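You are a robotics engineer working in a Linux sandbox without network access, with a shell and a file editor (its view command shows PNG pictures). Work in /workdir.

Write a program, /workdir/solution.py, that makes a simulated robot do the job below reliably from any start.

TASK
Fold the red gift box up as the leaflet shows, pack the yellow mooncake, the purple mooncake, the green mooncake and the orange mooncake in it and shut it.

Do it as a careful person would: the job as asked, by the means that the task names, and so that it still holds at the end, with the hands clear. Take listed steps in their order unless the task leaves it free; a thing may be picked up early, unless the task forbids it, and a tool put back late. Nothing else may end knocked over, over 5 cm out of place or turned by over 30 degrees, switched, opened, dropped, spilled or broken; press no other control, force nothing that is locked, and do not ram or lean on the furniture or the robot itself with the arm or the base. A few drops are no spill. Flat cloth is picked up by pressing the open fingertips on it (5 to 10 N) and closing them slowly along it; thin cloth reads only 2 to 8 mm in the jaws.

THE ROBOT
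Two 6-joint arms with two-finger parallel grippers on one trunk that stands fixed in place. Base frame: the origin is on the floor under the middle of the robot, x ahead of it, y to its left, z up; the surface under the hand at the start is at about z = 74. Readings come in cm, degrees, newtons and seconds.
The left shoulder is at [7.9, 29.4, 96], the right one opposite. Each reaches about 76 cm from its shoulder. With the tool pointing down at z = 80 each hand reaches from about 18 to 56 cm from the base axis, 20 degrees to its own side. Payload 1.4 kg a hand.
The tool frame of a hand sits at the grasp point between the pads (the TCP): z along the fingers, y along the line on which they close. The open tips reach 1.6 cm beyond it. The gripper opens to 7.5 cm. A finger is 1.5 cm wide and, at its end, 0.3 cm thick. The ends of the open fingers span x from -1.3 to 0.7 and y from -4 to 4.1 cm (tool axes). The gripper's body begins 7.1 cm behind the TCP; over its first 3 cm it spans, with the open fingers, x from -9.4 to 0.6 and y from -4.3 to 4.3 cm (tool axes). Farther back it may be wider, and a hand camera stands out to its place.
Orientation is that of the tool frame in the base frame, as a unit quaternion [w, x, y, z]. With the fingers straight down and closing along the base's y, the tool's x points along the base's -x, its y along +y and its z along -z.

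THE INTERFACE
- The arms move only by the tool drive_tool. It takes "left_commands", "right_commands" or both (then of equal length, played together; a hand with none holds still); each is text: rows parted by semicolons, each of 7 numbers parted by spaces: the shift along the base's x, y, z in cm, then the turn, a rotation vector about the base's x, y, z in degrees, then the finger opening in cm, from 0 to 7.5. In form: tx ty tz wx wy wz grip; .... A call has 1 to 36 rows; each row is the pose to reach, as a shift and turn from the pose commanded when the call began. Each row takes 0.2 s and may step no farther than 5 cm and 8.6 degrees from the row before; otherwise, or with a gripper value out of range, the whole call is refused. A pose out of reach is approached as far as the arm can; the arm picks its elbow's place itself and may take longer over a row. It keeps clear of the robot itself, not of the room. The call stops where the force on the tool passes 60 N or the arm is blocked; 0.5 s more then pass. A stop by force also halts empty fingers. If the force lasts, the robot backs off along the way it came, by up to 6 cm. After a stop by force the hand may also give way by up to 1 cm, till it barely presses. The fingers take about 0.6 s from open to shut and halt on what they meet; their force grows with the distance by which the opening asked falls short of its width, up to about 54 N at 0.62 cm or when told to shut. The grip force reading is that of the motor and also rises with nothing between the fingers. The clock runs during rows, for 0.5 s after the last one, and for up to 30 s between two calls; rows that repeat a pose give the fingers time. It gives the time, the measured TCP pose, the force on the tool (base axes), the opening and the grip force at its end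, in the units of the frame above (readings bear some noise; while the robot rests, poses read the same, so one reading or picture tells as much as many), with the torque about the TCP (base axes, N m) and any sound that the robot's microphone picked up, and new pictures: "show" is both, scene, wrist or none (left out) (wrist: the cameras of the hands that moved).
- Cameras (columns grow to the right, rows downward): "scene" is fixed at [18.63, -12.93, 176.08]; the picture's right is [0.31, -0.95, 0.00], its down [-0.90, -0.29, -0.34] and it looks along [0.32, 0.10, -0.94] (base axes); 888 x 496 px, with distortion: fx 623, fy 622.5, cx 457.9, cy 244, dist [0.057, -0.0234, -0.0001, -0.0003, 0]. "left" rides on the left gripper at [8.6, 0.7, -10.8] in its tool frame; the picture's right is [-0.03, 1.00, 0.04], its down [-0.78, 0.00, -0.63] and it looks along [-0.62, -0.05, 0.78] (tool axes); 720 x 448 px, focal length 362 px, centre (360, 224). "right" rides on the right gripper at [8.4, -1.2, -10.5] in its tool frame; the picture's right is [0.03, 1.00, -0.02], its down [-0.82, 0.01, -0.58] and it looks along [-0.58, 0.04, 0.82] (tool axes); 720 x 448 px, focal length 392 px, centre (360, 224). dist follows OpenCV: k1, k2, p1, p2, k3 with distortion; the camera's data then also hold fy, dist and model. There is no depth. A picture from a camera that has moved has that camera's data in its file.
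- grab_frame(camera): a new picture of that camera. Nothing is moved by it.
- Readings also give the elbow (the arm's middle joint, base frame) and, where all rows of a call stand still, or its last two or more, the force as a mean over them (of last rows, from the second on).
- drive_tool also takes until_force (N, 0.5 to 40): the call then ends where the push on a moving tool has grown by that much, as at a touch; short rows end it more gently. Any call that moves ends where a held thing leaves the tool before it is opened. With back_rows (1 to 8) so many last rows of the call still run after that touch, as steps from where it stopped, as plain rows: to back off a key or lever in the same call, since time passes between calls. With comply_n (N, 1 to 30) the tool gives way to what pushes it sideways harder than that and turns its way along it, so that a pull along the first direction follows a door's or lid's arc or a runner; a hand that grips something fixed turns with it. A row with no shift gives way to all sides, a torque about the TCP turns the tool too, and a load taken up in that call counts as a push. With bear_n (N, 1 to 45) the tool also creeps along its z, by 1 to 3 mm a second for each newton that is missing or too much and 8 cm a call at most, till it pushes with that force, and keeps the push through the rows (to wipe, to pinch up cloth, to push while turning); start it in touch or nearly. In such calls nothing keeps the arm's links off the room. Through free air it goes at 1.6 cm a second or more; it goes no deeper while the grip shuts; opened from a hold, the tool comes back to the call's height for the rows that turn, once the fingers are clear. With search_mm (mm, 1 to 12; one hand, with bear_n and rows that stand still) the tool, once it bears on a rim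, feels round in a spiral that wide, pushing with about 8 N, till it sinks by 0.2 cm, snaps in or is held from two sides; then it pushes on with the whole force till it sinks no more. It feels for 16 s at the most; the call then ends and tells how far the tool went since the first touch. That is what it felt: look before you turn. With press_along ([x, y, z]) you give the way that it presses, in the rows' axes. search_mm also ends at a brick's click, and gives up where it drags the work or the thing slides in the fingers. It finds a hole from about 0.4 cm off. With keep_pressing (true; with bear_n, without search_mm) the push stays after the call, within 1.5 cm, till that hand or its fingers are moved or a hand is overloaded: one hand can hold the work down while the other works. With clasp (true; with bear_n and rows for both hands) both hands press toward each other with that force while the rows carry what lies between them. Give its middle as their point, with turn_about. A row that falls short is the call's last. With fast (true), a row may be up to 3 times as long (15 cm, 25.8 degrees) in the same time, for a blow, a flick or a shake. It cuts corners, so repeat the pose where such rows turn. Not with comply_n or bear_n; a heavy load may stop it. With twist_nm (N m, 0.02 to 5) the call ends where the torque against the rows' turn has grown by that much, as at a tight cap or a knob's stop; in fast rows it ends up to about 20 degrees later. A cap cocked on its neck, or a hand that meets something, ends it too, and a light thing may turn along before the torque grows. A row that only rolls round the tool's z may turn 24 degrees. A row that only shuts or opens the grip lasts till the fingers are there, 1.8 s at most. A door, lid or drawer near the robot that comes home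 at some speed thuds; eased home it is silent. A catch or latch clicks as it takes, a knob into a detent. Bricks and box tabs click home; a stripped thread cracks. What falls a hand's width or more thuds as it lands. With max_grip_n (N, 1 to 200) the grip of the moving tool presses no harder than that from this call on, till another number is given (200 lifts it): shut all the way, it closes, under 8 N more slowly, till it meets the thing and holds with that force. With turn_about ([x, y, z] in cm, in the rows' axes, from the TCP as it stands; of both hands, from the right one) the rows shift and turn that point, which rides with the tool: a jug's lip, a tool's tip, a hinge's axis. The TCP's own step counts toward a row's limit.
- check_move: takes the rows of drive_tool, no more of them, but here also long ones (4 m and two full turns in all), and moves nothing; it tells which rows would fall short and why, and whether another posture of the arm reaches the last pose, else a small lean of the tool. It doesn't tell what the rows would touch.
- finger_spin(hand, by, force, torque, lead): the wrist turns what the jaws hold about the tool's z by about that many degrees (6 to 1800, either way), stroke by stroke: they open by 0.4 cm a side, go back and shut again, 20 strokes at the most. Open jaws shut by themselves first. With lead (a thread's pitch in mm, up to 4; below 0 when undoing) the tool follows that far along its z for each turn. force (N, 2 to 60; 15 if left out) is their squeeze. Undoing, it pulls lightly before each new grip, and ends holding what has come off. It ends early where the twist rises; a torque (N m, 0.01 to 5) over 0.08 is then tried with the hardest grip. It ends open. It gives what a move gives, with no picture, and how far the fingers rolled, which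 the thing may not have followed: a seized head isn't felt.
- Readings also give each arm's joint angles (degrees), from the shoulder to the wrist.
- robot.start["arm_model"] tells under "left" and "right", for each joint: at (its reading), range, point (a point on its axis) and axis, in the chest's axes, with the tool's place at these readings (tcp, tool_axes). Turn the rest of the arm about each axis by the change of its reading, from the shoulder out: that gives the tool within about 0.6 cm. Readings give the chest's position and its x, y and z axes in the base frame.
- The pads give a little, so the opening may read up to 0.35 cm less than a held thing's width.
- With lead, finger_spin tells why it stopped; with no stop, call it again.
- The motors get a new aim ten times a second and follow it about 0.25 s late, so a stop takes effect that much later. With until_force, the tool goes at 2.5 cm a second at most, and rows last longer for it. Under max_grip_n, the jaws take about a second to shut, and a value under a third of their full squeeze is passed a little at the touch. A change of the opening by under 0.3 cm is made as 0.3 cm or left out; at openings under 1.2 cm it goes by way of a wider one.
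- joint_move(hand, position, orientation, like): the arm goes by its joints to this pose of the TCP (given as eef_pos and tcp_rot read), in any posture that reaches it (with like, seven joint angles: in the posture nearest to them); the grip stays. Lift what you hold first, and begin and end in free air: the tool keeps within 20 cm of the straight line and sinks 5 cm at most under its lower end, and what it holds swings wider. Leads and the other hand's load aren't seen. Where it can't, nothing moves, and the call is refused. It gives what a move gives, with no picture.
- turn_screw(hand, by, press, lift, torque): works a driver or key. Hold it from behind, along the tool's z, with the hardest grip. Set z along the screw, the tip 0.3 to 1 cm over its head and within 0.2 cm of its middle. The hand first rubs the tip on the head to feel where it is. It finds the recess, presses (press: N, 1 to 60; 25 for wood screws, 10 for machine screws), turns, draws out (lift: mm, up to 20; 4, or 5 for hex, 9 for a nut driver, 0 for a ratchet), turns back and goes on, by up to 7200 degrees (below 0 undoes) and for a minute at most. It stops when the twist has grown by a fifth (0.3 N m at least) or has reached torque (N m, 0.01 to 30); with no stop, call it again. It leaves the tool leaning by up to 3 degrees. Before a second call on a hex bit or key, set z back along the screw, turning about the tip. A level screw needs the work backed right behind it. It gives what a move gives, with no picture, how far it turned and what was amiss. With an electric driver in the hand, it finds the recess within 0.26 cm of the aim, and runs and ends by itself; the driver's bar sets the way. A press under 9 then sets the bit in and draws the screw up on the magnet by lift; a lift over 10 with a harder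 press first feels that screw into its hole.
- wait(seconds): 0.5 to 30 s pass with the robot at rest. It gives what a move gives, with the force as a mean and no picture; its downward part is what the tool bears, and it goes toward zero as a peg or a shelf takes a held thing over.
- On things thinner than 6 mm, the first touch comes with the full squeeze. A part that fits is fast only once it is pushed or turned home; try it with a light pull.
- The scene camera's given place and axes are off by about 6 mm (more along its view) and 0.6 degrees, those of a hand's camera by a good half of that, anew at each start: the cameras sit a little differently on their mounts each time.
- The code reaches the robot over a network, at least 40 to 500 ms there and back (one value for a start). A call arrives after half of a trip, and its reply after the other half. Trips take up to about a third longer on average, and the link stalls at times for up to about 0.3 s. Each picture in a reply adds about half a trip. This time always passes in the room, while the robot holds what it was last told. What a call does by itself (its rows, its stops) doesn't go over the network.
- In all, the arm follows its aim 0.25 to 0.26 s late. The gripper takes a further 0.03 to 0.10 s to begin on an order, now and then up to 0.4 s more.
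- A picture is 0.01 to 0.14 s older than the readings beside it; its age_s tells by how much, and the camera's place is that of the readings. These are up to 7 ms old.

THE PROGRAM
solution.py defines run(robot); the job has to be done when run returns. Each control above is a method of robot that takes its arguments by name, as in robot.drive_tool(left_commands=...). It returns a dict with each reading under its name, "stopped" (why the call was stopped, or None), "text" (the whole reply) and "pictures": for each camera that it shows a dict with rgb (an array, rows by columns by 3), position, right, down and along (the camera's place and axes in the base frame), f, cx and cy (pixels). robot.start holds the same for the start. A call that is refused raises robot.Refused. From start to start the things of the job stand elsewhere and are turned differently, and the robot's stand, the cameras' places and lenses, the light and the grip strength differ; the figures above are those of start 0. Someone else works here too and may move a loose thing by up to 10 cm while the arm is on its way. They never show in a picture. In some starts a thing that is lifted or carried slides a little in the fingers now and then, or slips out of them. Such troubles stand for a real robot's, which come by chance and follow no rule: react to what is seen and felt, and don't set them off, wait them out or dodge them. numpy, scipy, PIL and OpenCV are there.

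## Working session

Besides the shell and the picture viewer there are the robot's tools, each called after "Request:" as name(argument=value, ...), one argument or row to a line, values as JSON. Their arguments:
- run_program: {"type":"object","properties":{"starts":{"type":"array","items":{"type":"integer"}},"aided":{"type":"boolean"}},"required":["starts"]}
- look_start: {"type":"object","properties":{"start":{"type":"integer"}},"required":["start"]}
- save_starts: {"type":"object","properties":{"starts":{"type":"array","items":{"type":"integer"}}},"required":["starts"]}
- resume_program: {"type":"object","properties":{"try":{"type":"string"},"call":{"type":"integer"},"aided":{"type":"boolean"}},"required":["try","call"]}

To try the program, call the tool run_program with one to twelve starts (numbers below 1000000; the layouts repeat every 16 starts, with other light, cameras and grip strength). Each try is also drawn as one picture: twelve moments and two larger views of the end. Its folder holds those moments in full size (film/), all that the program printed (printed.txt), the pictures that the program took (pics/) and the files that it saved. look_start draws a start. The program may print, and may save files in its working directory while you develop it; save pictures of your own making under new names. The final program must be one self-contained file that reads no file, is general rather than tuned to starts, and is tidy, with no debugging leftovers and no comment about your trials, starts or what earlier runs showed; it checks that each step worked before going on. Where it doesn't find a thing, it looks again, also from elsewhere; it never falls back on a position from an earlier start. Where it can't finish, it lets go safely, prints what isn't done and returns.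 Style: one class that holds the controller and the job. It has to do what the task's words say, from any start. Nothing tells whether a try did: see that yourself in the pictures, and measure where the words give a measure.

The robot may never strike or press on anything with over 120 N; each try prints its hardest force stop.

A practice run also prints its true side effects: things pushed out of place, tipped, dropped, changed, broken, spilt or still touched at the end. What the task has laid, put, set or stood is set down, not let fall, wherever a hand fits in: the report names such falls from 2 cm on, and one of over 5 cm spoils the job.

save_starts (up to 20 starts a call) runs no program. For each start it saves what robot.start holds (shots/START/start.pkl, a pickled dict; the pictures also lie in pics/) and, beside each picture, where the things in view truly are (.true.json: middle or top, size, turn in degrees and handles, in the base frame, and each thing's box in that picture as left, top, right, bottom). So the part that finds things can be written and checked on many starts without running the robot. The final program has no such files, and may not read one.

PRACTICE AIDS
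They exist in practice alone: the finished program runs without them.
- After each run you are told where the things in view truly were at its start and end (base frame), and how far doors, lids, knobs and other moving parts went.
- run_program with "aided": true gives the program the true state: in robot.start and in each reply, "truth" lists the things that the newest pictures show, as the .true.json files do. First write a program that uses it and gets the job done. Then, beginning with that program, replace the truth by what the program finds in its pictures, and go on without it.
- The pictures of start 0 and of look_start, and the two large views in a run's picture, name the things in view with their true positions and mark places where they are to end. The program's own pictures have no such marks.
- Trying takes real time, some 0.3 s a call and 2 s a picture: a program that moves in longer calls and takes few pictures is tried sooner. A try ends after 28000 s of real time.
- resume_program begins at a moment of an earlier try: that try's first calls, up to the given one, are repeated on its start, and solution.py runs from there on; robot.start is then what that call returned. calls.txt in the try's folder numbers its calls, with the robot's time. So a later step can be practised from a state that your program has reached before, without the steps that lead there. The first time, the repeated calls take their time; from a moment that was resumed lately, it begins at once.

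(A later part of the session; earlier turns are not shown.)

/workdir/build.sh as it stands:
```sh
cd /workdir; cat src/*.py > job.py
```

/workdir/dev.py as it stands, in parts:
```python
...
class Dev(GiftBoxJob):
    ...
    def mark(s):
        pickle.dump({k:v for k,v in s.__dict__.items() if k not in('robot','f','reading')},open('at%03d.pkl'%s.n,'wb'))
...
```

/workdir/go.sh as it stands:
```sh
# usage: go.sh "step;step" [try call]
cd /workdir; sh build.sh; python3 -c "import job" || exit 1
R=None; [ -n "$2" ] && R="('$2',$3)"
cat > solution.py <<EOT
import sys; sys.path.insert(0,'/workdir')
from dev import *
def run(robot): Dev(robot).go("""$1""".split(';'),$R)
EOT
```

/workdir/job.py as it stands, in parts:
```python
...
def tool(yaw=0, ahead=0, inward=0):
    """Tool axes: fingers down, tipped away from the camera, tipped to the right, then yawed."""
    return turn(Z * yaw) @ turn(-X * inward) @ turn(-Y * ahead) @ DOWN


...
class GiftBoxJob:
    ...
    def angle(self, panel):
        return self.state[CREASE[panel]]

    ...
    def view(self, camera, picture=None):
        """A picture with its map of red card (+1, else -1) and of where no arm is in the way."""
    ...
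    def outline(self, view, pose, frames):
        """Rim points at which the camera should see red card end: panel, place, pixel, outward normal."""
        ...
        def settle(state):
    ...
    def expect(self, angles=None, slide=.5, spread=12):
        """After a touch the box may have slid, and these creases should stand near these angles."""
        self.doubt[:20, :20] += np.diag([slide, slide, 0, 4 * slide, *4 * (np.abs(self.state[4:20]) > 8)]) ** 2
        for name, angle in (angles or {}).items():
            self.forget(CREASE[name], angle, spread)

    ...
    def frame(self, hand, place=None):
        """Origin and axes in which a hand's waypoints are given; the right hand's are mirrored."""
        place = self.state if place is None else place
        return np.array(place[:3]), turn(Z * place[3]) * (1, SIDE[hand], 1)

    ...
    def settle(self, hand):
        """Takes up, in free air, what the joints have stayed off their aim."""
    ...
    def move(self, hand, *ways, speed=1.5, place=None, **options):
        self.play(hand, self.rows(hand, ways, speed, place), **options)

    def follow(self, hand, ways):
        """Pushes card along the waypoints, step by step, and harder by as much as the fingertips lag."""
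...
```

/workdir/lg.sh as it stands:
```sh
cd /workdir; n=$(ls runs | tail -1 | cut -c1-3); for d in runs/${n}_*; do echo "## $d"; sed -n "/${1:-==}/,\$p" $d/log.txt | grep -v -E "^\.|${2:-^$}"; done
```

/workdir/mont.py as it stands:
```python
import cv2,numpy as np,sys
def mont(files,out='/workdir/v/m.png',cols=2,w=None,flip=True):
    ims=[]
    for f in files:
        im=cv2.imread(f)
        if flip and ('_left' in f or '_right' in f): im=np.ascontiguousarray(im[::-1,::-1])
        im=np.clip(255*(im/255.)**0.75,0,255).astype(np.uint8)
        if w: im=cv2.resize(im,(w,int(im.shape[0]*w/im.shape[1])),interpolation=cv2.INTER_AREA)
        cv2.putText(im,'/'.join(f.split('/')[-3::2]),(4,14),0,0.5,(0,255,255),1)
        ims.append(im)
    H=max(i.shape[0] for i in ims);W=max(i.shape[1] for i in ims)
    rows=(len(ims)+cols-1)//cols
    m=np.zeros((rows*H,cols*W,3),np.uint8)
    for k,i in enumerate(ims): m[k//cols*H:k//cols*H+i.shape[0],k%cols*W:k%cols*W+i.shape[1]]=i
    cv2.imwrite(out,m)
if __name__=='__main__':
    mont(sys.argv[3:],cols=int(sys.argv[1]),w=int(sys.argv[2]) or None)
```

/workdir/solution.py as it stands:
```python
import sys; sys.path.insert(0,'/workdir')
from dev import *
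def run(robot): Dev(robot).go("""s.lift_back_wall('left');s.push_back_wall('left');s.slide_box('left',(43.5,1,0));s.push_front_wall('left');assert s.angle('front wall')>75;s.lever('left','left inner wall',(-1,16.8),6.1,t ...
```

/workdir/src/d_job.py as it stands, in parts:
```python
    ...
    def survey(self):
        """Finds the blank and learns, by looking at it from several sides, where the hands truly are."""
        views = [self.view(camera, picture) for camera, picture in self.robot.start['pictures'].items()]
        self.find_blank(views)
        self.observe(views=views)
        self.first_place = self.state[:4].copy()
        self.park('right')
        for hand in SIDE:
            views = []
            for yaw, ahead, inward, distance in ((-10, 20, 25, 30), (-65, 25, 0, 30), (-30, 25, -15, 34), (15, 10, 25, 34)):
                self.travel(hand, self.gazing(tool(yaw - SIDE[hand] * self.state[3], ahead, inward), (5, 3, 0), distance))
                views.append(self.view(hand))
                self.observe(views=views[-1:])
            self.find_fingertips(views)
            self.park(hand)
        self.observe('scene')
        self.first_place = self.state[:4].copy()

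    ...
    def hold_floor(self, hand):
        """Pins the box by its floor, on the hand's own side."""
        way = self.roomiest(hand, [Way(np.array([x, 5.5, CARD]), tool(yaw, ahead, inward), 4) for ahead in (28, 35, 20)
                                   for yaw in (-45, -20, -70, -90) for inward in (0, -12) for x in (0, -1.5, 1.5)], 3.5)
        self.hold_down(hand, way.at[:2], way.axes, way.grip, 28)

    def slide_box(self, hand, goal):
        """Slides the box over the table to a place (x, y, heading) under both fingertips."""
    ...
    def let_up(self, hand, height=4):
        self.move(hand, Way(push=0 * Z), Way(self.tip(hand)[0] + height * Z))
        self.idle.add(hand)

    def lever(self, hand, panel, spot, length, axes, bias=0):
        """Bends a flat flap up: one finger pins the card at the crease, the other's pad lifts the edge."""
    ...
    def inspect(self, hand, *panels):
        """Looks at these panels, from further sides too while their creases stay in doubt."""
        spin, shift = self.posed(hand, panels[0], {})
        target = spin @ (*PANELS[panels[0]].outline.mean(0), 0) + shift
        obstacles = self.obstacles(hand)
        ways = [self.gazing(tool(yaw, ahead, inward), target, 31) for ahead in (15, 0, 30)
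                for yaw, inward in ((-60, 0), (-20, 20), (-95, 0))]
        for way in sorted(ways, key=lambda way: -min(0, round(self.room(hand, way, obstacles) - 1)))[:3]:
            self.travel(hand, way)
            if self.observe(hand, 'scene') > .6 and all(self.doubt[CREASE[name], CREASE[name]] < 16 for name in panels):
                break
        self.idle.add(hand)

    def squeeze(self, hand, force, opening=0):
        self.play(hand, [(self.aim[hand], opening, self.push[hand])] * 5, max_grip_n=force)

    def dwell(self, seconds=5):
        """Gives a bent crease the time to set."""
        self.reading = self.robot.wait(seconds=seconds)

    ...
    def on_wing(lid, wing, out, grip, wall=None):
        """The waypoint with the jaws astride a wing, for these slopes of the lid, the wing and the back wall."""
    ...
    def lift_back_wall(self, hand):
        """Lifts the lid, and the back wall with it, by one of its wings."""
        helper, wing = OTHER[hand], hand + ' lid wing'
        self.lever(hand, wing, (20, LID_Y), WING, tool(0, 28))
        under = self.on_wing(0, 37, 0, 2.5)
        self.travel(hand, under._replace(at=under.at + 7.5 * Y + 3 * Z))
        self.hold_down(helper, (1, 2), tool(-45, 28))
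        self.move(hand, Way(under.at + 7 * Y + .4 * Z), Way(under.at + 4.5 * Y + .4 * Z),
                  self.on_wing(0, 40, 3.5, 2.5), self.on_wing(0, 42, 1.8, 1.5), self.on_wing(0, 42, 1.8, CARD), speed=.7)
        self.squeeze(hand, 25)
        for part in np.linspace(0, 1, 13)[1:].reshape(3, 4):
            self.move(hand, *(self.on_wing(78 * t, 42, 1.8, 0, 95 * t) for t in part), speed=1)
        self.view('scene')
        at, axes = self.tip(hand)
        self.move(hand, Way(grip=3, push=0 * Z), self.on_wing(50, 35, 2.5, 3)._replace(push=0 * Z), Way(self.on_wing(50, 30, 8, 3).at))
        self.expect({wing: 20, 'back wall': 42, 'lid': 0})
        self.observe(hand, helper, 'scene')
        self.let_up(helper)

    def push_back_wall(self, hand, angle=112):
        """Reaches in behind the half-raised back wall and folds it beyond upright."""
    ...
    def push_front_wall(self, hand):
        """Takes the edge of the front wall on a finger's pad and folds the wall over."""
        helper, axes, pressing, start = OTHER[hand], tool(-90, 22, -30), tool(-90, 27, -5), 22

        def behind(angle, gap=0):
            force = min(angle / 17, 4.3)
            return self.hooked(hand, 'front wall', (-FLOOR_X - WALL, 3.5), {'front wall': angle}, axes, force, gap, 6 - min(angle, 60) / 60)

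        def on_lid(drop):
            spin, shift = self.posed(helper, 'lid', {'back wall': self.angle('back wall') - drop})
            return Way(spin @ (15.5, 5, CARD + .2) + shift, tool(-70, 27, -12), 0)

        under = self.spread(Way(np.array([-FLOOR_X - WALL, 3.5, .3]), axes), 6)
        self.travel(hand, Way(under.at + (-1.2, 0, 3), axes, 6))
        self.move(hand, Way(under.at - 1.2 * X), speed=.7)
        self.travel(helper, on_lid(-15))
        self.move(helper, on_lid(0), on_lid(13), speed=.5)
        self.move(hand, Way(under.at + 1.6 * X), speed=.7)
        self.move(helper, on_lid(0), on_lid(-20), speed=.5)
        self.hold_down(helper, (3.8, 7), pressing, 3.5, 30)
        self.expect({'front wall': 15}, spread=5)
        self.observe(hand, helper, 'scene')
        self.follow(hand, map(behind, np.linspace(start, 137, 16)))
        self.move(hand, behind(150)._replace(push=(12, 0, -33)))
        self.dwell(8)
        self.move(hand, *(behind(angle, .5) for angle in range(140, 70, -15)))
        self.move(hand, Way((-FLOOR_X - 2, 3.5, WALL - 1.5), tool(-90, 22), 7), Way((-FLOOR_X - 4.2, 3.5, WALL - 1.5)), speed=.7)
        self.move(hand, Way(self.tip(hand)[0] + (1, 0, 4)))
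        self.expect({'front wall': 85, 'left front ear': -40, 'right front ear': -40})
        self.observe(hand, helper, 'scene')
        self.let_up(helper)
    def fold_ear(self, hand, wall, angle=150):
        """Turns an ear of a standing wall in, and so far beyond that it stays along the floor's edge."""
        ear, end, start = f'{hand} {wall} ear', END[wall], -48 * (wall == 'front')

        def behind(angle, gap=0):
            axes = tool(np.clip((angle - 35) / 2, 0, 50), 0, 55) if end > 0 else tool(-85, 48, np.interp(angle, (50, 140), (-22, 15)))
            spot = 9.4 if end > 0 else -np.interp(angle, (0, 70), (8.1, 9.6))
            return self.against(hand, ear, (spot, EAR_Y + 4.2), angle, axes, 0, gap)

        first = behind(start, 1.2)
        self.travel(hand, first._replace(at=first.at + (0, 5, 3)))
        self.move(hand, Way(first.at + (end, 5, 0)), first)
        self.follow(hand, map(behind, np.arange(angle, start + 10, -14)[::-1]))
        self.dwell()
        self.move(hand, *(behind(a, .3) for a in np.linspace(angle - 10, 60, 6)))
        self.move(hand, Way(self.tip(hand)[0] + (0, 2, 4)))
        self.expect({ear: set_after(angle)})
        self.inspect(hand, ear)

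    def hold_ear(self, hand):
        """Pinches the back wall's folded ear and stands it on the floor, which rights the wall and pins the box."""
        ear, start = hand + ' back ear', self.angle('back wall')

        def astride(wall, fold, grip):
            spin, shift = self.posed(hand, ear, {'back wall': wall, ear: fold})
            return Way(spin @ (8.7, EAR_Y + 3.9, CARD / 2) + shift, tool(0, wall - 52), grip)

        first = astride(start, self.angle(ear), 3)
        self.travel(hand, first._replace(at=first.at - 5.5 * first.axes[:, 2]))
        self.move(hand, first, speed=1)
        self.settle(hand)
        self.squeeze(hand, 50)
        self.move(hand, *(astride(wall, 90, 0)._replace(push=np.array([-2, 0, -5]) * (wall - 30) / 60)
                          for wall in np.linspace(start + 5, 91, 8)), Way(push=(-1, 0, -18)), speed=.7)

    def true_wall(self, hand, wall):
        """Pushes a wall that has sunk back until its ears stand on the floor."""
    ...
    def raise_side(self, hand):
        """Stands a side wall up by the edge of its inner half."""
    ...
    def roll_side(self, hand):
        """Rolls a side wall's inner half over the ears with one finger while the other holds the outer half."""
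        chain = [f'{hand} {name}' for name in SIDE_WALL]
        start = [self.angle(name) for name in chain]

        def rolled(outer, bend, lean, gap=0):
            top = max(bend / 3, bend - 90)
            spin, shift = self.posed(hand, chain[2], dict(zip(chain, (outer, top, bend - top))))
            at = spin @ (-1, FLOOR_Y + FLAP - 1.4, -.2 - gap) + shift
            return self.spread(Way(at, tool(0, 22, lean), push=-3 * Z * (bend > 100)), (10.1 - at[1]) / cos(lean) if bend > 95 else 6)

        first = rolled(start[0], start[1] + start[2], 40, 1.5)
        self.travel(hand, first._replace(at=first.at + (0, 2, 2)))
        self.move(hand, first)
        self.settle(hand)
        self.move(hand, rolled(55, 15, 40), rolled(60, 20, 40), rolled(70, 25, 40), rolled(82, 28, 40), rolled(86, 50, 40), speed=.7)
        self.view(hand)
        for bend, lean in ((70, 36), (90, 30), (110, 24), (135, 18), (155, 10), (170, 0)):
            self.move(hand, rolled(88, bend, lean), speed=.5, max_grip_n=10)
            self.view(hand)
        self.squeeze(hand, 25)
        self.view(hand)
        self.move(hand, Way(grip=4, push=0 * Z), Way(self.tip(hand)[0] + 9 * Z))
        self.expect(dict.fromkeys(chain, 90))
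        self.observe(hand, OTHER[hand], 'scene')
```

```bash
cd /workdir && cat > lg2.sh <<'E'
# only lines with news
cd /workdir; sh lg.sh "$1" "$2" | grep -E "^##|==|EXC|!!|OBS|=|\(" | sed -E 's/ from call.*//; s/ [0-9.]+s$//; s/ +/ /g' | cut -c1-${3:-140}
E
sh lg2.sh == "settle|follow"
```

```text
## runs/052_start0
== s.lift_back_wall('left')
 34 lever l 19.8,9.5,1.4 e -0.2,-0.4,-1.2 w5.6 LIM3 llw=50
 36 lever l 20.2,9.8,2.7 e 0.2,-0.1,0.2 w6.1 LIM3 llw=25
 40 OBS ls 0.96 0.2,-0.4,-0.2,-0.8 llw=26
 44 lift_back l 19.4,11.0,4.4 e 0.2,0.9,3.1 w0.4 leaf:-0.1 llw=63
 45 squeeze l 19.2,9.8,1.1 e -0.0,-0.3,-0.2 w0.0 leaf:0.1 llw=28
 46 lift_back l 16.9,10.0,7.7 e -0.2,-0.2,0.4 w0.0 llw=22
 53 OBS lrs 0.73 0.3,-0.3,-0.2,-0.2 llw=23
== s.push_back_wall('left')
 58 push_back l 13.9,8.1,1.8 e -0.1,0.1,-0.3 w3.0 box(41.3 4.7 74.2 0 t0) llw=31
 59 push_back l 3.1,6.7,4.4 e -2.1,-0.2,-0.8 w0.0 box(40.9 4.9 74.2 3 t0)
 65 OBS ls 0.95 0.4,-0.4,-0.2,-0.6 llw=31
== s.slide_box('left',(43.5,1,0))
 70 slide_box l 7.4,-4.8,0.3 e 0.1,-1.1,0.0 w7.5 box(41.3 3.8 74.2 4 t0)
 73 OBS ls 0.93 0.0,-0.5,-0.2,-0.1 llw=30
== s.push_front_wall('left')
 84 OBS lrs 0.76 0.1,-0.4,-0.2,0.2 llw=30
 108 OBS lrs 0.74 0.1,-0.4,-0.2,-0.2 lfe=-31?(0) llw=30
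== assert s.angle('front wall')>75
EXC AssertionError() []
```

```bash
cd /workdir && python3 - <<'E'
s=open('src/d_job.py').read()
s=s.replace("under = self.on_wing(0, 37, 0, 2.5)","under = self.on_wing(0, 37, 0, 4.5)").replace("self.on_wing(0, 40, 3.5, 2.5), self.on_wing(0, 42, 1.8, 1.5)","self.on_wing(0, 37, 3.5, 4.5), self.on_wing(0, 40, 1.8, 3)").replace("        self.view('scene')\n        at, axes = self.tip(hand)\n","")
open('src/d_job.py','w').write(s)
E
cat > st.sh <<'E'
A="s.lift_back_wall('left');assert s.angle('back wall')>25;s.push_back_wall('left');s.slide_box('left',(43.5,1,0))"
B="s.push_front_wall('left');assert s.angle('front wall')>75"
C="s.lever('left','left inner wall',(-1,16.8),6.1,tool(0,25));s.lever('right','right inner wall',(-1,16.8),6.1,tool(0,25))"
D="s.hold_floor('left');s.fold_ear('right','front');s.fold_ear('right','back');s.let_up('left');s.hold_floor('right');s.fold_ear('left','front');s.fold_ear('left','back')"
F="s.raise_side('left');s.true_wall('left','front');s.let_up('right');s.inspect('left','left outer wall');s.hold_ear('right')"
E
. ./st.sh; sh go.sh "$A;$B;$C;$D;$F" 017_start0 20
```

```text
(no output)
```

Request:
resume_program(
  try="017_start0",
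  call=20,
  aided=true,
)

```text
start 0: the program ran to its end; ended at 219 s after 88 calls; force stops 0; side effects: none; picture: runs/053_start0/film.png
truly, at the start (base frame, cm): red gift box middle [41.1, 4.8, 74.2], turned -88.0 degrees; yellow mooncake middle [48.2, 31.4, 75.2], turned -49.0 degrees; red gift box inside top [41.5, 4.8, 74.3], turned -88.0 degrees; purple mooncake middle [59.1, -26.0, 75.2], turned -62.0 degrees; green mooncake middle [50.6, 41.9, 75.2], turned 158.0 degrees; orange mooncake middle [30.7, -20.9, 75.2], turned 83.0 degrees; red gift box right front ear middle [32.0, -7.8, 74.2], turned to -0.0 degrees (shut 90.0, open 0.0); red gift box front wall middle [31.6, 4.5, 74.2], turned to 0.0 degrees (shut 90.0, open 0.0); red gift box left front ear middle [31.3, 16.9, 74.2], turned to -0.0 degrees (shut 90.0, open 0.0); red gift box left wall top middle [40.6, 21.3, 74.2], turned to 0.0 degrees (shut 90.0, open 0.0); red gift box left outer wall middle [40.7, 17.8, 74.2], turned to 0.0 degrees (shut 90.0, open 0.0); red gift box left inner wall middle [40.5, 24.7, 74.2], turned to 0.0 degrees (shut 90.0, open 0.0); red gift box right outer wall middle [41.5, -8.2, 74.2], turned to 0.0 degrees (shut 90.0, open 0.0); red gift box right wall top middle [41.6, -11.7, 74.2], turned to 0.0 degrees (shut 90.0, open 0.0); red gift box right inner wall middle [41.7, -15.1, 74.2], turned to 0.0 degrees (shut 90.0, open 0.0); red gift box left back ear middle [50.1, 17.4, 74.2], turned to 0.0 degrees (shut 90.0, open 0.0)
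truly, at the end (base frame, cm): red gift box middle [44.5, 1.7, 74.2], turned -90.0 degrees; yellow mooncake middle [48.2, 31.4, 75.2], turned -49.0 degrees; red gift box inside top [44.9, 1.7, 74.3], turned -90.0 degrees; purple mooncake middle [59.1, -26.0, 75.2], turned -62.0 degrees; green mooncake middle [50.6, 41.9, 75.2], turned 158.0 degrees; orange mooncake middle [30.7, -20.9, 75.2], turned 83.0 degrees; red gift box right outer wall middle [44.5, -11.3, 74.2], turned to 0.0 degrees (shut 90.0, open 0.0); red gift box right back ear middle [52.8, -10.7, 76.5], turned to 0.2 degrees (shut 90.0, open 0.0); red gift box back wall middle [52.9, 1.7, 76.6], turned to 50.2 degrees (shut 90.0, open 0.0); red gift box right wall top middle [44.5, -14.8, 74.2], turned to 0.2 degrees (shut 90.0, open 0.0); red gift box front wall middle [35.0, 1.6, 74.2], turned to 0.1 degrees (shut 90.0, open 0.0); red gift box right inner wall middle [44.5, -18.3, 74.2], turned to 0.1 degrees (shut 90.0, open 0.0); red gift box left front ear middle [35.0, 14.0, 74.2], turned to 0.3 degrees (shut 90.0, open 0.0); red gift box right lid wing middle [59.0, -9.4, 83.9], turned to 0.1 degrees (shut 90.0, open 0.0); red gift box right front ear middle [35.1, -10.7, 74.2], turned to 0.3 degrees (shut 90.0, open 0.0); red gift box lid middle [58.9, 1.7, 83.8], turned to -0.1 degrees (shut 90.0, open 0.0)
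truly, parts that move: red gift box right front ear turns from 90 (shut) to 0 (open) degrees: -0 at the start, -0 to 0.3 on the way, 0.3 at the end; red gift box front wall turns from 90 (shut) to 0 (open) degrees: 0 at the start, 0 to 1.1 on the way, 0.1 at the end; red gift box left front ear turns from 90 (shut) to 0 (open) degrees: -0 at the start, -0 to 0.3 on the way, 0.3 at the end; red gift box left wall top turns from 90 (shut) to 0 (open) degrees: 0 at the start, -0.1 to 0 on the way, -0.1 at the end; red gift box left outer wall turns from 90 (shut) to 0 (open) degrees: 0 at the start, 0 to 0.2 on the way, 0.1 at the end; red gift box left inner wall turns from 90 (shut) to 0 (open) degrees: 0 at the start, -0.1 to 0 on the way, -0 at the end; red gift box right outer wall turns from 90 (shut) to 0 (open) degrees: 0 at the start, 0 to 0.5 on the way, 0 at the end; red gift box right wall top turns from 90 (shut) to 0 (open) degrees: 0 at the start, 0 to 0.2 on the way, 0.2 at the end
```

```bash
cd /workdir && sh lg2.sh == "settle|follow"
```

```text
## runs/053_start0
== s.lift_back_wall('left')
 34 lever l 19.8,9.6,1.4 e -0.2,-0.3,-1.2 w5.7 LIM3 llw=50
 36 lever l 20.3,9.8,2.6 e 0.4,-0.1,-0.0 w6.2 LIM3 llw=25
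 40 OBS ls 0.97 0.2,-0.4,-0.2,-0.3 llw=26
 44 lift_back l 19.2,10.1,1.3 e 0.0,-0.0,-0.1 w1.8 leaf:-0.4 llw=33
 45 squeeze l 19.3,10.0,1.3 e 0.1,-0.1,-0.0 w0.2 leaf:-0.1 llw=42
 46 lift_back l 17.4,10.1,7.1 e 0.3,-0.1,-0.2 w0.2 lid=4 bw=24
 47 lift_back l 12.4,9.8,11.7 e 0.1,-0.4,0.1 w0.2 lid=-1 bw=57
 48 lift_back l 6.5,10.3,13.1 e 0.4,0.1,0.1 w0.2 LIM4 box(40.7 5.2 74.2 3 t0) bw=78
 49 lift_back l 10.9,15.1,13.6 e 0.2,0.1,0.3 w3.0 LIM4 llw=26 bw=31
 52 OBS lrs 0.80 0.0,-0.5,-0.1,0.3 bw=29 llw=26
== assert s.angle('back wall')>25
== s.push_back_wall('left')
 57 push_back l 13.8,8.5,1.7 e -0.2,0.5,-0.4 w3.0 llw=44
 58 push_back l 5.2,7.4,4.5 e -0.0,0.5,-0.7 w0.0 llw=26 bw=114
 60 push_back l 11.0,7.3,3.2 e -0.0,0.1,-0.2 w0.0 bw=61
 64 OBS ls 0.94 0.2,-0.6,-0.1,-0.2 bw=61 llw=27
== s.slide_box('left',(43.5,1,0))
 69 slide_box l 8.5,-6.0,0.5 e 1.0,-2.0,0.2 w7.5 box(44.2 1.9 74.2 1 t0) bw=52
 72 OBS ls 0.89 0.1,-0.5,-0.2,0.3 bw=52 llw=25
== s.push_front_wall('left')
 76 push_fron r 13.1,4.8,6.3 e -0.1,-0.2,0.1 w0.0 box(44.5 1.7 75.4 0 t11)
 77 push_fron l -11.1,3.8,1.4 e -2.6,0.3,-0.4 w6.0 box(44.4 1.7 75.2 0 t9) bw=50
 78 push_fron r 9.1,4.9,9.1 e 0.3,-0.1,0.2 w0.0 box(44.4 1.6 74.2 1 t0)
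 83 OBS lrs 0.77 0.0,-0.5,-0.2,-0.4 bw=50 llw=24
 107 OBS lrs 0.78 0.0,-0.6,-0.2,-0.1 bw=49 lfe=-27?(0) llw=24
== assert s.angle('front wall')>75
EXC AssertionError() []
```

```bash
cd /workdir && python3 - <<'E'
s=open('src/d_job.py').read()
s=s.replace("3.5, .3]), axes), 6)","3.5, .8]), axes), 6)").replace("""        self.move(hand, Way(under.at - 1.2 * X), speed=.7)
""","""        self.move(hand, Way(under.at - 1.2 * X), speed=.7)
        self.settle(hand)
""").replace("        self.move(hand, Way(grip=3, push=0 * Z), self.on_wing(50","        self.dwell()\n        self.move(hand, Way(grip=3, push=0 * Z), self.on_wing(50").replace("self.expect({'front wall': 15}, spread=5)","self.expect({'front wall': 20}, spread=5)").replace("tool(-90, 27, -5), 22\n","tool(-90, 27, -5), 26\n")
open('src/d_job.py','w').write(s)
E
. ./st.sh; sh go.sh "$B;$C;$D;$F" 053_start0 72
```

```text
(no output)
```

Request:
resume_program(
  try="053_start0",
  call=72,
  aided=true,
)

```text
start 0: the program ran to its end; ended at 396 s after 120 calls; force stops 0; side effects: moon box is still touched; moon box right dust is still touched; picture: runs/054_start0/film.png
truly, at the start (base frame, cm): red gift box middle [41.1, 4.8, 74.2], turned -88.0 degrees; yellow mooncake middle [48.2, 31.4, 75.2], turned -49.0 degrees; red gift box inside top [41.5, 4.8, 74.3], turned -88.0 degrees; purple mooncake middle [59.1, -26.0, 75.2], turned -62.0 degrees; green mooncake middle [50.6, 41.9, 75.2], turned 158.0 degrees; orange mooncake middle [30.7, -20.9, 75.2], turned 83.0 degrees; red gift box right front ear middle [32.0, -7.8, 74.2], turned to -0.0 degrees (shut 90.0, open 0.0); red gift box front wall middle [31.6, 4.5, 74.2], turned to 0.0 degrees (shut 90.0, open 0.0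); red gift box left front ear middle [31.3, 16.9, 74.2], turned to -0.0 degrees (shut 90.0, open 0.0); red gift box left wall top middle [40.6, 21.3, 74.2], turned to 0.0 degrees (shut 90.0, open 0.0); red gift box left outer wall middle [40.7, 17.8, 74.2], turned to 0.0 degrees (shut 90.0, open 0.0); red gift box left inner wall middle [40.5, 24.7, 74.2], turned to 0.0 degrees (shut 90.0, open 0.0); red gift box right outer wall middle [41.5, -8.2, 74.2], turned to 0.0 degrees (shut 90.0, open 0.0); red gift box right wall top middle [41.6, -11.7, 74.2], turned to 0.0 degrees (shut 90.0, open 0.0); red gift box right inner wall middle [41.7, -15.1, 74.2], turned to 0.0 degrees (shut 90.0, open 0.0); red gift box left back ear middle [50.1, 17.4, 74.2], turned to 0.0 degrees (shut 90.0, open 0.0)
truly, at the end (base frame, cm): red gift box middle [45.9, 2.1, 74.2], turned -97.0 degrees; yellow mooncake middle [48.2, 31.4, 75.2], turned -49.0 degrees; red gift box inside top [46.3, 2.0, 74.3], turned -97.0 degrees; purple mooncake middle [61.2, -16.5, 75.2], turned -63.0 degrees; green mooncake middle [50.6, 41.9, 75.2], turned 158.0 degrees; orange mooncake middle [30.7, -20.9, 75.2], turned 83.0 degrees; red gift box right lid wing middle [63.0, -11.1, 77.9], turned to -7.0 degrees (shut 90.0, open 0.0); red gift box left outer wall middle [47.4, 15.0, 74.2], turned to 0.0 degrees (shut 90.0, open 0.0); red gift box back wall middle [55.2, 1.0, 75.2], turned to 18.8 degrees (shut 90.0, open 0.0); red gift box left back ear middle [56.5, 13.3, 75.2], turned to 1.2 degrees (shut 90.0, open 0.0); red gift box front wall middle [39.1, 2.9, 77.3], turned to 82.5 degrees (shut 90.0, open 0.0); red gift box left wall top middle [47.8, 18.5, 74.2], turned to 0.8 degrees (shut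 90.0, open 0.0); red gift box left front ear middle [38.6, 14.7, 76.9], turned to -41.9 degrees (shut 90.0, open 0.0); red gift box right back ear middle [53.0, -8.5, 77.9], turned to 86.9 degrees (shut 90.0, open 0.0); red gift box left inner wall middle [48.2, 21.7, 75.3], turned to 19.4 degrees (shut 90.0, open 0.0); red gift box lid middle [64.1, -0.1, 78.1], turned to -1.3 degrees (shut 90.0, open 0.0)
truly, parts that move: red gift box right front ear turns from 90 (shut) to 0 (open) degrees: -0 at the start, -75.4 to 88.8 on the way, 88.8 at the end; red gift box front wall turns from 90 (shut) to 0 (open) degrees: 0 at the start, 0 to 160.1 on the way, 82.5 at the end; red gift box left front ear turns from 90 (shut) to 0 (open) degrees: -0 at the start, -75.4 to 0.3 on the way, -41.9 at the end; red gift box left wall top turns from 90 (shut) to 0 (open) degrees: 0 at the start, -0.1 to 8.9 on the way, 0.8 at the end; red gift box left outer wall turns from 90 (shut) to 0 (open) degrees: 0 at the start, -0.1 to 0.2 on the way, 0 at the end; red gift box left inner wall turns from 90 (shut) to 0 (open) degrees: 0 at the start, -0.3 to 42.8 on the way, 19.4 at the end; red gift box right outer wall turns from 90 (shut) to 0 (open) degrees: 0 at the start, -0.1 to 0.8 on the way, -0 at the end; red gift box right wall top turns from 90 (shut) to 0 (open) degrees: 0 at the start, 0 to 7.6 on the way, 0.2 at the end
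```

```bash
cd /workdir && sh lg2.sh == "settle|follow"
```

```text
## runs/054_start0
== s.push_front_wall('left')
 78 push_fron r 13.3,5.0,6.3 e 0.1,-0.0,0.0 w0.0 box(44.5 1.7 75.6 0 t12)
 80 push_fron r 9.1,4.9,9.0 e 0.3,-0.1,0.1 w0.0 box(44.5 1.7 75.4 0 t10)
 82 hold_down r 3.1,7.1,-0.6 e -0.7,0.1,-0.9 w3.5 box(45.2 2.1 74.2 -4 t0) fw=4
 85 OBS lrs 0.74 -0.2,-0.5,-0.2,0.3 fw=7 bw=51 llw=24
 102 push_fron l -1.4,4.2,1.9 e -1.5,0.7,-2.2 w4.9 fw=148 lfe=-28 rfe=-28
 104 push_fron l -6.0,3.5,6.3 e -0.1,-0.0,0.0 w5.0 fw=95 lfe=-42 rfe=-42
 105 push_fron l -9.6,3.4,4.9 e 1.0,-0.1,0.1 w7.0 fw=82
 109 OBS lrs 0.74 -0.1,-0.7,-0.2,-0.3 fw=83 bw=51 lfe=-35?(-42) llw=24 rfe=-42
== assert s.angle('front wall')>75
== s.lever('left','left inner wall',(-1,16.8),6.1,tool(0,25))
 123 lever l -0.9,18.2,2.0 e 0.1,-0.4,-0.8 w6.2 lwt=9 liw=42
 125 lever l -0.9,18.4,2.9 e 0.1,-0.2,0.2 w6.7 lwt=1 liw=20
 129 OBS ls 0.88 -0.1,-0.5,-0.2,-0.3 fw=84 bw=51 lfe=-42 llw=24 liw=21 rfe=-41?
== s.lever('right','right inner wall',(-1,16.8),6.1,tool(0,25))
 137 lever r -1.4,20.5,-0.2 e -0.4,0.4,-0.4 w6.9 box(45.8 2.0 74.2 -7 t0)
 140 lever r -1.2,18.5,2.1 e -0.2,-0.6,-0.6 w6.1 rwt=8 riw=43
 142 lever r -1.0,18.8,3.0 e -0.0,-0.2,0.2 w6.6 rwt=0 riw=21
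 146 OBS rs 0.86 0.0,-0.4,-0.2,-0.3 fw=83 bw=51 lfe=-42 llw=24 liw=20 rfe=-41? riw=20
== s.hold_floor('left')
== s.fold_ear('right','front')
 170 view rfe=89
 171 OBS rs 0.85 -0.1,-0.5,-0.2,-0.1 fw=83 bw=51 lfe=-40 llw=23 liw=18 rfe=93(89) riw=21
== s.fold_ear('right','back')
 173 fold_ear r 10.9,13.6,1.1 e 0.1,-0.2,0.4 w0.0 pur(58.9 -22.1 75.2 -62 t0)
 185 fold_ear r 6.8,12.2,4.7 e 0.7,-0.1,0.3 w0.0 rbe=87
 187 travel r 20.6,18.5,2.7 e 1.6,0.2,2.7 w7.5 card:-0.1 table:-0.2 pur(61.1 -16.5 75.2 -63 t0) bw=44
 189 OBS rs 0.72 0.1,-0.6,-0.2,0.2 fw=80 bw=42 lfe=-39 llw=21(26) liw=20 rfe=93? rbe=86? riw=22
 190 travel r 19.5,15.2,2.5 e 0.5,0.1,0.5 w7.5 card:-0.9 LIM3 bw=19 rlw=-8
 192 OBS rs 0.58 0.0,-0.6,-0.2,0.2 fw=79(82) bw=42(19) lfe=-39 llw=21 liw=19 rfe=92? rbe=84? rlw=0(-7) riw=20
EXC Unfinished('the right hand has no free way') [('fold_ear', 1047), ('inspect', 888), ('travel', 786)]
```

```bash
cd /workdir && python3 - <<'E'
s=open('src/d_job.py').read()
s=s.replace("target = spin @ (*PANELS[panels[0]].outline.mean(0), 0) + shift","target = spin[:, :2] @ (PANELS[panels[0]].outline.mean(0) * (1, SIDE[hand])) + shift")
s=s.replace("Way(under.at + 1.6 * X)","Way(under.at + 2.2 * X)").replace("tool(-90, 27, -5), 26\n","tool(-90, 27, -5)\n").replace("helper, axes, pressing, start = ","helper, axes, pressing = ").replace("self.follow(hand, map(behind, np.linspace(start, 137, 16)))","self.follow(hand, map(behind, np.linspace(max(20, self.angle('front wall')), 137, 16)))")
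open('src/d_job.py','w').write(s)
E
. ./st.sh; sh go.sh "s.fold_ear('right','back');s.let_up('left');s.hold_floor('right');s.fold_ear('left','front');s.fold_ear('left','back');$F" 054_start0 171
```

```text
(no output)
```

Request:
resume_program(
  try="054_start0",
  call=171,
  aided=true,
)

```text
start 0: the program ran to its end; ended at 528 s after 93 calls; force stops 0; side effects: moon box right back ear is still touched; picture: runs/055_start0/film.png
truly, at the start (base frame, cm): red gift box middle [41.1, 4.8, 74.2], turned -88.0 degrees; yellow mooncake middle [48.2, 31.4, 75.2], turned -49.0 degrees; red gift box inside top [41.5, 4.8, 74.3], turned -88.0 degrees; purple mooncake middle [59.1, -26.0, 75.2], turned -62.0 degrees; green mooncake middle [50.6, 41.9, 75.2], turned 158.0 degrees; orange mooncake middle [30.7, -20.9, 75.2], turned 83.0 degrees; red gift box right front ear middle [32.0, -7.8, 74.2], turned to -0.0 degrees (shut 90.0, open 0.0); red gift box front wall middle [31.6, 4.5, 74.2], turned to 0.0 degrees (shut 90.0, open 0.0); red gift box left front ear middle [31.3, 16.9, 74.2], turned to -0.0 degrees (shut 90.0, open 0.0); red gift box left wall top middle [40.6, 21.3, 74.2], turned to 0.0 degrees (shut 90.0, open 0.0); red gift box left outer wall middle [40.7, 17.8, 74.2], turned to 0.0 degrees (shut 90.0, open 0.0); red gift box left inner wall middle [40.5, 24.7, 74.2], turned to 0.0 degrees (shut 90.0, open 0.0); red gift box right outer wall middle [41.5, -8.2, 74.2], turned to 0.0 degrees (shut 90.0, open 0.0); red gift box right wall top middle [41.6, -11.7, 74.2], turned to 0.0 degrees (shut 90.0, open 0.0); red gift box right inner wall middle [41.7, -15.1, 74.2], turned to 0.0 degrees (shut 90.0, open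 0.0); red gift box left back ear middle [50.1, 17.4, 74.2], turned to 0.0 degrees (shut 90.0, open 0.0)
truly, at the end (base frame, cm): red gift box middle [42.4, 1.5, 74.2], turned -95.0 degrees; yellow mooncake middle [48.2, 31.4, 75.2], turned -49.0 degrees; red gift box inside top [42.8, 1.5, 74.3], turned -95.0 degrees; purple mooncake middle [58.6, -20.9, 75.2], turned -62.0 degrees; green mooncake middle [50.6, 41.9, 75.2], turned 158.0 degrees; orange mooncake middle [30.7, -20.9, 75.2], turned 83.0 degrees; red gift box right back ear middle [45.3, -8.1, 77.4], turned to 92.2 degrees (shut 90.0, open 0.0); red gift box right outer wall middle [41.4, -11.4, 74.2], turned to 0.0 degrees (shut 90.0, open 0.0); red gift box right front ear middle [38.1, -7.7, 77.2], turned to 88.6 degrees (shut 90.0, open 0.0); red gift box right wall top middle [41.1, -14.9, 74.2], turned to 0.2 degrees (shut 90.0, open 0.0); red gift box back wall middle [49.0, 1.0, 77.4], turned to 86.9 degrees (shut 90.0, open 0.0); red gift box right inner wall middle [40.8, -18.1, 75.3], turned to 20.7 degrees (shut 90.0, open 0.0); red gift box left inner wall middle [43.8, 17.3, 82.1], turned to 21.1 degrees (shut 90.0, open 0.0); red gift box right lid wing middle [48.6, -10.1, 86.8], turned to 0.1 degrees (shut 90.0, open 0.0); red gift box front wall middle [36.1, 2.1, 77.3], turned to 90.3 degrees (shut 90.0, open 0.0); red gift box left lid wing middle [49.4, 11.8, 86.9], turned to 25.9 degrees (shut 90.0, open 0.0)
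truly, parts that move: red gift box right front ear turns from 90 (shut) to 0 (open) degrees: -0 at the start, -75.4 to 152 on the way, 88.6 at the end; red gift box front wall turns from 90 (shut) to 0 (open) degrees: 0 at the start, 0 to 160.1 on the way, 90.3 at the end; red gift box left front ear turns from 90 (shut) to 0 (open) degrees: -0 at the start, -75.4 to 144.1 on the way, 87 at the end; red gift box left wall top turns from 90 (shut) to 0 (open) degrees: 0 at the start, -0.1 to 8.9 on the way, 1.4 at the end; red gift box left outer wall turns from 90 (shut) to 0 (open) degrees: 0 at the start, -0.1 to 87.1 on the way, 46.5 at the end; red gift box left inner wall turns from 90 (shut) to 0 (open) degrees: 0 at the start, -0.3 to 42.8 on the way, 21.1 at the end; red gift box right outer wall turns from 90 (shut) to 0 (open) degrees: 0 at the start, -0.1 to 0.8 on the way, 0 at the end; red gift box right wall top turns from 90 (shut) to 0 (open) degrees: 0 at the start, 0 to 7.6 on the way, 0.2 at the end
```

```bash
cd /workdir && sh lg2.sh == "settle|follow"; tail -3 runs/055*/log.txt
```

```text
## runs/055_start0
== s.fold_ear('right','back')
 173 fold_ear r 11.0,13.6,1.1 e 0.1,-0.2,0.5 w0.0 pur(58.6 -21.0 75.2 -62 t0)
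 185 fold_ear r 6.8,12.2,4.7 e 0.6,-0.2,0.3 w0.0 rbe=87
 189 OBS rs 0.84 0.1,-0.6,-0.2,0.0 fw=83 bw=47 lfe=-41 llw=24 liw=18? rfe=90 rbe=88 riw=22
== s.let_up('left')
== s.hold_floor('right')
== s.fold_ear('left','front')
 211 fold_ear l -4.0,12.4,2.8 e -0.5,-0.0,-0.2 w0.0 fw=81 lfe=84
 215 OBS ls 0.83 -0.1,-0.6,-0.2,-0.1 fw=82 bw=47 lfe=85 llw=26 liw=21 rfe=90? rbe=88? riw=20
== s.fold_ear('left','back')
 229 fold_ear l 6.9,12.2,4.6 e 0.5,-0.1,0.2 w0.0 lbe=87
 233 OBS ls 0.86 0.1,-0.6,-0.2,-0.2 fw=81 bw=47 lfe=84 lbe=87 llw=25 liw=21 rfe=90? rbe=89? riw=20
== s.raise_side('left')
 240 raise_sid l -0.7,4.9,12.8 e 0.3,-0.3,0.5 w3.9 low=87 lwt=8 lfe=89 liw=34
 242 raise_sid l -1.0,16.0,9.8 e -0.0,0.0,0.0 w3.9 low=48 lwt=1 lfe=84 liw=21
 246 OBS lrs 0.74 -0.6,-0.3,-0.1,-0.3 fw=79 bw=45 lfe=87 lbe=87 llw=27 low=47 lwt=7?(1) liw=16?(21) rfe=89? rbe=85? riw=20
== s.true_wall('left','front')
== s.let_up('right')
== s.inspect('left','left outer wall')
 256 OBS ls 0.86 -0.4,-0.5,-0.1,-0.2 fw=91 bw=46 lfe=87 lbe=87 llw=25 low=46 lwt=3? liw=21? rfe=89? rbe=89? riw=21
== s.hold_ear('right')
 263 squeeze r 5.5,9.5,4.5 e 0.3,-0.1,0.0 w0.2 LIM3 box(47.3 2.6 74.7 -12 t3) rbe=83
 264 hold_ear r 0.2,10.3,1.2 e -2.2,0.8,-1.2 w0.2 box(42.4 1.5 74.2 -5 t0) bw=87 rbe=92
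 262 settle r 5.0,9.8,3.6 e -0.2,0.2,-0.9 w3.1   LIM3 
 263 squeeze r 5.5,9.5,4.5 e 0.3,-0.1,0.0 w0.2   LIM3 box(47.3 2.6 74.7 -12 t3) rbe=83
 264 hold_ear r 0.2,10.3,1.2 e -2.2,0.8,-1.2 w0.2   box(42.4 1.5 74.2 -5 t0) bw=87 rbe=92
```

```bash
cd /workdir && python3 - <<'E'
s=open('src/d_job.py').read()
s=s.replace("tool(0, wall - 52), grip)","tool(0, np.interp(wall, (45, 90), (10, 38))), grip)")
s=s.replace('''        self.move(hand, *(astride(wall, 90, 0)._replace(push=np.array([-2, 0, -5]) * (wall - 30) / 60)
                          for wall in np.linspace(start + 5, 91, 8)), Way(push=(-1, 0, -18)), speed=.7)
''','''        ways = [astride(wall, 90, 0)._replace(push=-wall / 18 * Z) for wall in np.linspace(start + 5, 91, 8)]
        self.move(hand, *ways, Way(push=-18 * Z), speed=.7)
        self.state[:2] += (self.frame(hand)[1] @ (self.tip(hand)[0] - ways[-1].at))[:2]
        self.expect({'back wall': 89, ear: 90}, 1.2, 5)
        self.inspect(OTHER[hand], OTHER[hand] + ' outer wall')
''')
open('src/d_job.py','w').write(s)
E
. ./st.sh; sh go.sh "s.hold_ear('right');s.roll_side('left')" 055_start0 256
```

```text
(no output)
```

Request:
resume_program(
  try="055_start0",
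  call=256,
  aided=true,
)

```text
start 0: the program ran to its end; ended at 553 s after 34 calls; force stops 0; side effects: moon box right back ear is still touched; picture: runs/056_start0/film.png
truly, at the start (base frame, cm): red gift box middle [41.1, 4.8, 74.2], turned -88.0 degrees; yellow mooncake middle [48.2, 31.4, 75.2], turned -49.0 degrees; red gift box inside top [41.5, 4.8, 74.3], turned -88.0 degrees; purple mooncake middle [59.1, -26.0, 75.2], turned -62.0 degrees; green mooncake middle [50.6, 41.9, 75.2], turned 158.0 degrees; orange mooncake middle [30.7, -20.9, 75.2], turned 83.0 degrees; red gift box right front ear middle [32.0, -7.8, 74.2], turned to -0.0 degrees (shut 90.0, open 0.0); red gift box front wall middle [31.6, 4.5, 74.2], turned to 0.0 degrees (shut 90.0, open 0.0); red gift box left front ear middle [31.3, 16.9, 74.2], turned to -0.0 degrees (shut 90.0, open 0.0); red gift box left wall top middle [40.6, 21.3, 74.2], turned to 0.0 degrees (shut 90.0, open 0.0); red gift box left outer wall middle [40.7, 17.8, 74.2], turned to 0.0 degrees (shut 90.0, open 0.0); red gift box left inner wall middle [40.5, 24.7, 74.2], turned to 0.0 degrees (shut 90.0, open 0.0); red gift box right outer wall middle [41.5, -8.2, 74.2], turned to 0.0 degrees (shut 90.0, open 0.0); red gift box right wall top middle [41.6, -11.7, 74.2], turned to 0.0 degrees (shut 90.0, open 0.0); red gift box right inner wall middle [41.7, -15.1, 74.2], turned to 0.0 degrees (shut 90.0, open 0.0); red gift box left back ear middle [50.1, 17.4, 74.2], turned to 0.0 degrees (shut 90.0, open 0.0)
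truly, at the end (base frame, cm): red gift box middle [45.6, 2.4, 74.2], turned -99.0 degrees; yellow mooncake middle [48.2, 31.4, 75.2], turned -49.0 degrees; red gift box inside top [46.0, 2.3, 74.4], turned -99.0 degrees; purple mooncake middle [58.6, -20.9, 75.2], turned -62.0 degrees; green mooncake middle [50.6, 41.9, 75.2], turned 158.0 degrees; orange mooncake middle [30.7, -20.9, 75.2], turned 83.0 degrees; red gift box right back ear middle [48.2, -7.7, 77.7], turned to 88.8 degrees (shut 90.0, open 0.0); red gift box right front ear middle [40.7, -6.6, 77.2], turned to 88.7 degrees (shut 90.0, open 0.0); red gift box right outer wall middle [43.6, -10.5, 74.2], turned to 0.5 degrees (shut 90.0, open 0.0); red gift box left inner wall middle [47.5, 14.2, 82.1], turned to 67.1 degrees (shut 90.0, open 0.0); red gift box right wall top middle [43.1, -13.9, 74.2], turned to 0.2 degrees (shut 90.0, open 0.0); red gift box left lid wing middle [54.9, 11.8, 86.9], turned to 25.9 degrees (shut 90.0, open 0.0); red gift box left wall top middle [47.8, 16.1, 79.5], turned to 14.3 degrees (shut 90.0, open 0.0); red gift box left front ear middle [43.7, 12.4, 77.3], turned to 87.2 degrees (shut 90.0, open 0.0); red gift box right inner wall middle [42.6, -17.1, 75.3], turned to 20.7 degrees (shut 90.0, open 0.0); red gift box back wall middle [52.5, 1.2, 77.4], turned to 79.7 degrees (shut 90.0, open 0.0)
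truly, parts that move: red gift box right front ear turns from 90 (shut) to 0 (open) degrees: -0 at the start, -0 to 88.8 on the way, 88.7 at the end; red gift box front wall turns from 90 (shut) to 0 (open) degrees: 0 at the start, 0 to 92.1 on the way, 90.1 at the end; red gift box left front ear turns from 90 (shut) to 0 (open) degrees: -0 at the start, -41.9 to 144.1 on the way, 87.2 at the end; red gift box left wall top turns from 90 (shut) to 0 (open) degrees: 0 at the start, 0 to 34.5 on the way, 14.3 at the end; red gift box left outer wall turns from 90 (shut) to 0 (open) degrees: 0 at the start, 0 to 90.4 on the way, 89.6 at the end; red gift box left inner wall turns from 90 (shut) to 0 (open) degrees: 0 at the start, 0 to 118 on the way, 67.1 at the end; red gift box right outer wall turns from 90 (shut) to 0 (open) degrees: 0 at the start, 0 to 0.5 on the way, 0.5 at the end; red gift box right wall top turns from 90 (shut) to 0 (open) degrees: 0 at the start, 0 to 0.2 on the way, 0.2 at the end
```

```bash
cd /workdir && sh lg.sh == "settle|follow" | cut -c1-140;  python3 mont.py 4 400 $(ls runs/056_start0/pics/*left.png | tail -9 | head -8)
```

```text
## runs/056_start0
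== s.hold_ear('right') from call 256 t 512.6
 258 hold_ear r 5.2,9.6,4.4 e 0.0,0.1,-0.1 w3.0   
 263 squeeze r 5.5,9.4,4.4 e 0.3,-0.2,-0.1 w0.2   box(45.8 2.4 74.2 -7 t0) rbe=90
 264 hold_ear r 2.6,9.4,2.5 e 0.2,-0.1,0.2 w0.2   box(45.6 2.4 74.2 -9 t0) bw=76
 267 OBS ls 0.93 -0.1,-0.7,-0.1,0.2 fw=91 bw=76 lfe=86 lbe=87 llw=24 low=46 liw=24?(21) rfe=89? rbe=90? riw=21 0.4s
== s.roll_side('left') from call 267 t 527.1
 269 roll_side l -1.1,20.0,7.1 e -0.1,-0.4,0.1 w6.0   
 271 roll_side l -1.0,9.4,8.7 e 0.0,0.2,-0.0 w6.0   liw=33 lwt=8 lfe=90 low=90 lbe=90
 273 roll_side l -1.0,8.3,7.5 e 0.0,0.3,0.0 w6.0   liw=48 lwt=15
 275 roll_side l -0.8,7.5,6.5 e 0.2,-0.1,0.5 w6.0   liw=65
 277 roll_side l -1.3,7.6,4.3 e -0.3,-0.0,-0.5 w5.7   liw=95
 279 roll_side l -1.4,8.0,3.1 e -0.4,0.0,-0.2 w4.5   liw=118
 281 roll_side l -1.3,8.2,2.9 e -0.3,-0.3,0.5 w3.9   lwt=21
 283 roll_side l -1.3,8.3,2.8 e -0.3,-0.8,0.7 w3.7   liw=116 lwt=27
 285 squeeze l -1.2,8.7,2.8 e -0.2,-0.4,0.7 w3.0   lwt=34
 287 roll_side l -0.9,8.8,12.0 e 0.3,0.1,0.2 w4.0   liw=67 bw=80 lwt=14 lfe=87
 290 OBS lrs 0.84 -0.1,-0.7,-0.1,-0.2 fw=90 bw=79 lfe=86? lbe=87 llw=24? low=31 lwt=87?(14) liw=78?(67) rfe=85?(89) rbe=88? riw=22 0.8s
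```

View /workdir/v/m.png

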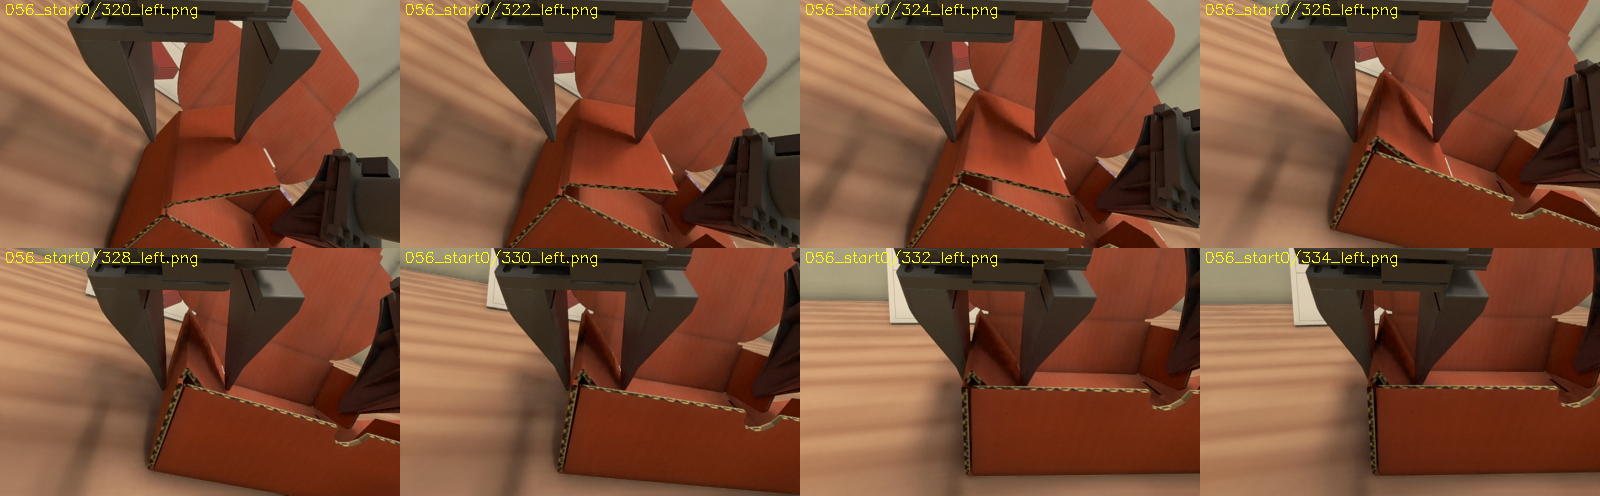

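```bash
cd /workdir && python3 - <<'E'
s=open('src/d_job.py').read()
s=s.replace("tool(0, np.interp(wall, (45, 90), (10, 38))), grip)","tool(0, wall - 40), grip)")
s=s.replace('''        self.view(hand)
        for bend, lean in''','''        for bend, lean in''').replace('''speed=.5, max_grip_n=10)
            self.view(hand)
        self.squeeze(hand, 25)
        self.view(hand)
''','''speed=.5, max_grip_n=10)
        self.squeeze(hand, 10)
        self.mark()
        self.squeeze(hand, 25)
        self.view(hand)
        self.squeeze(hand, 60)
        self.view(hand)
        self.move(hand, Way(push=-25 * Z))
        self.view(hand)
''')
open('src/d_job.py','w').write(s)
E
. ./st.sh; sh go.sh "s.hold_ear('right');s.roll_side('left')" 055_start0 256
```

```text
(no output)
```

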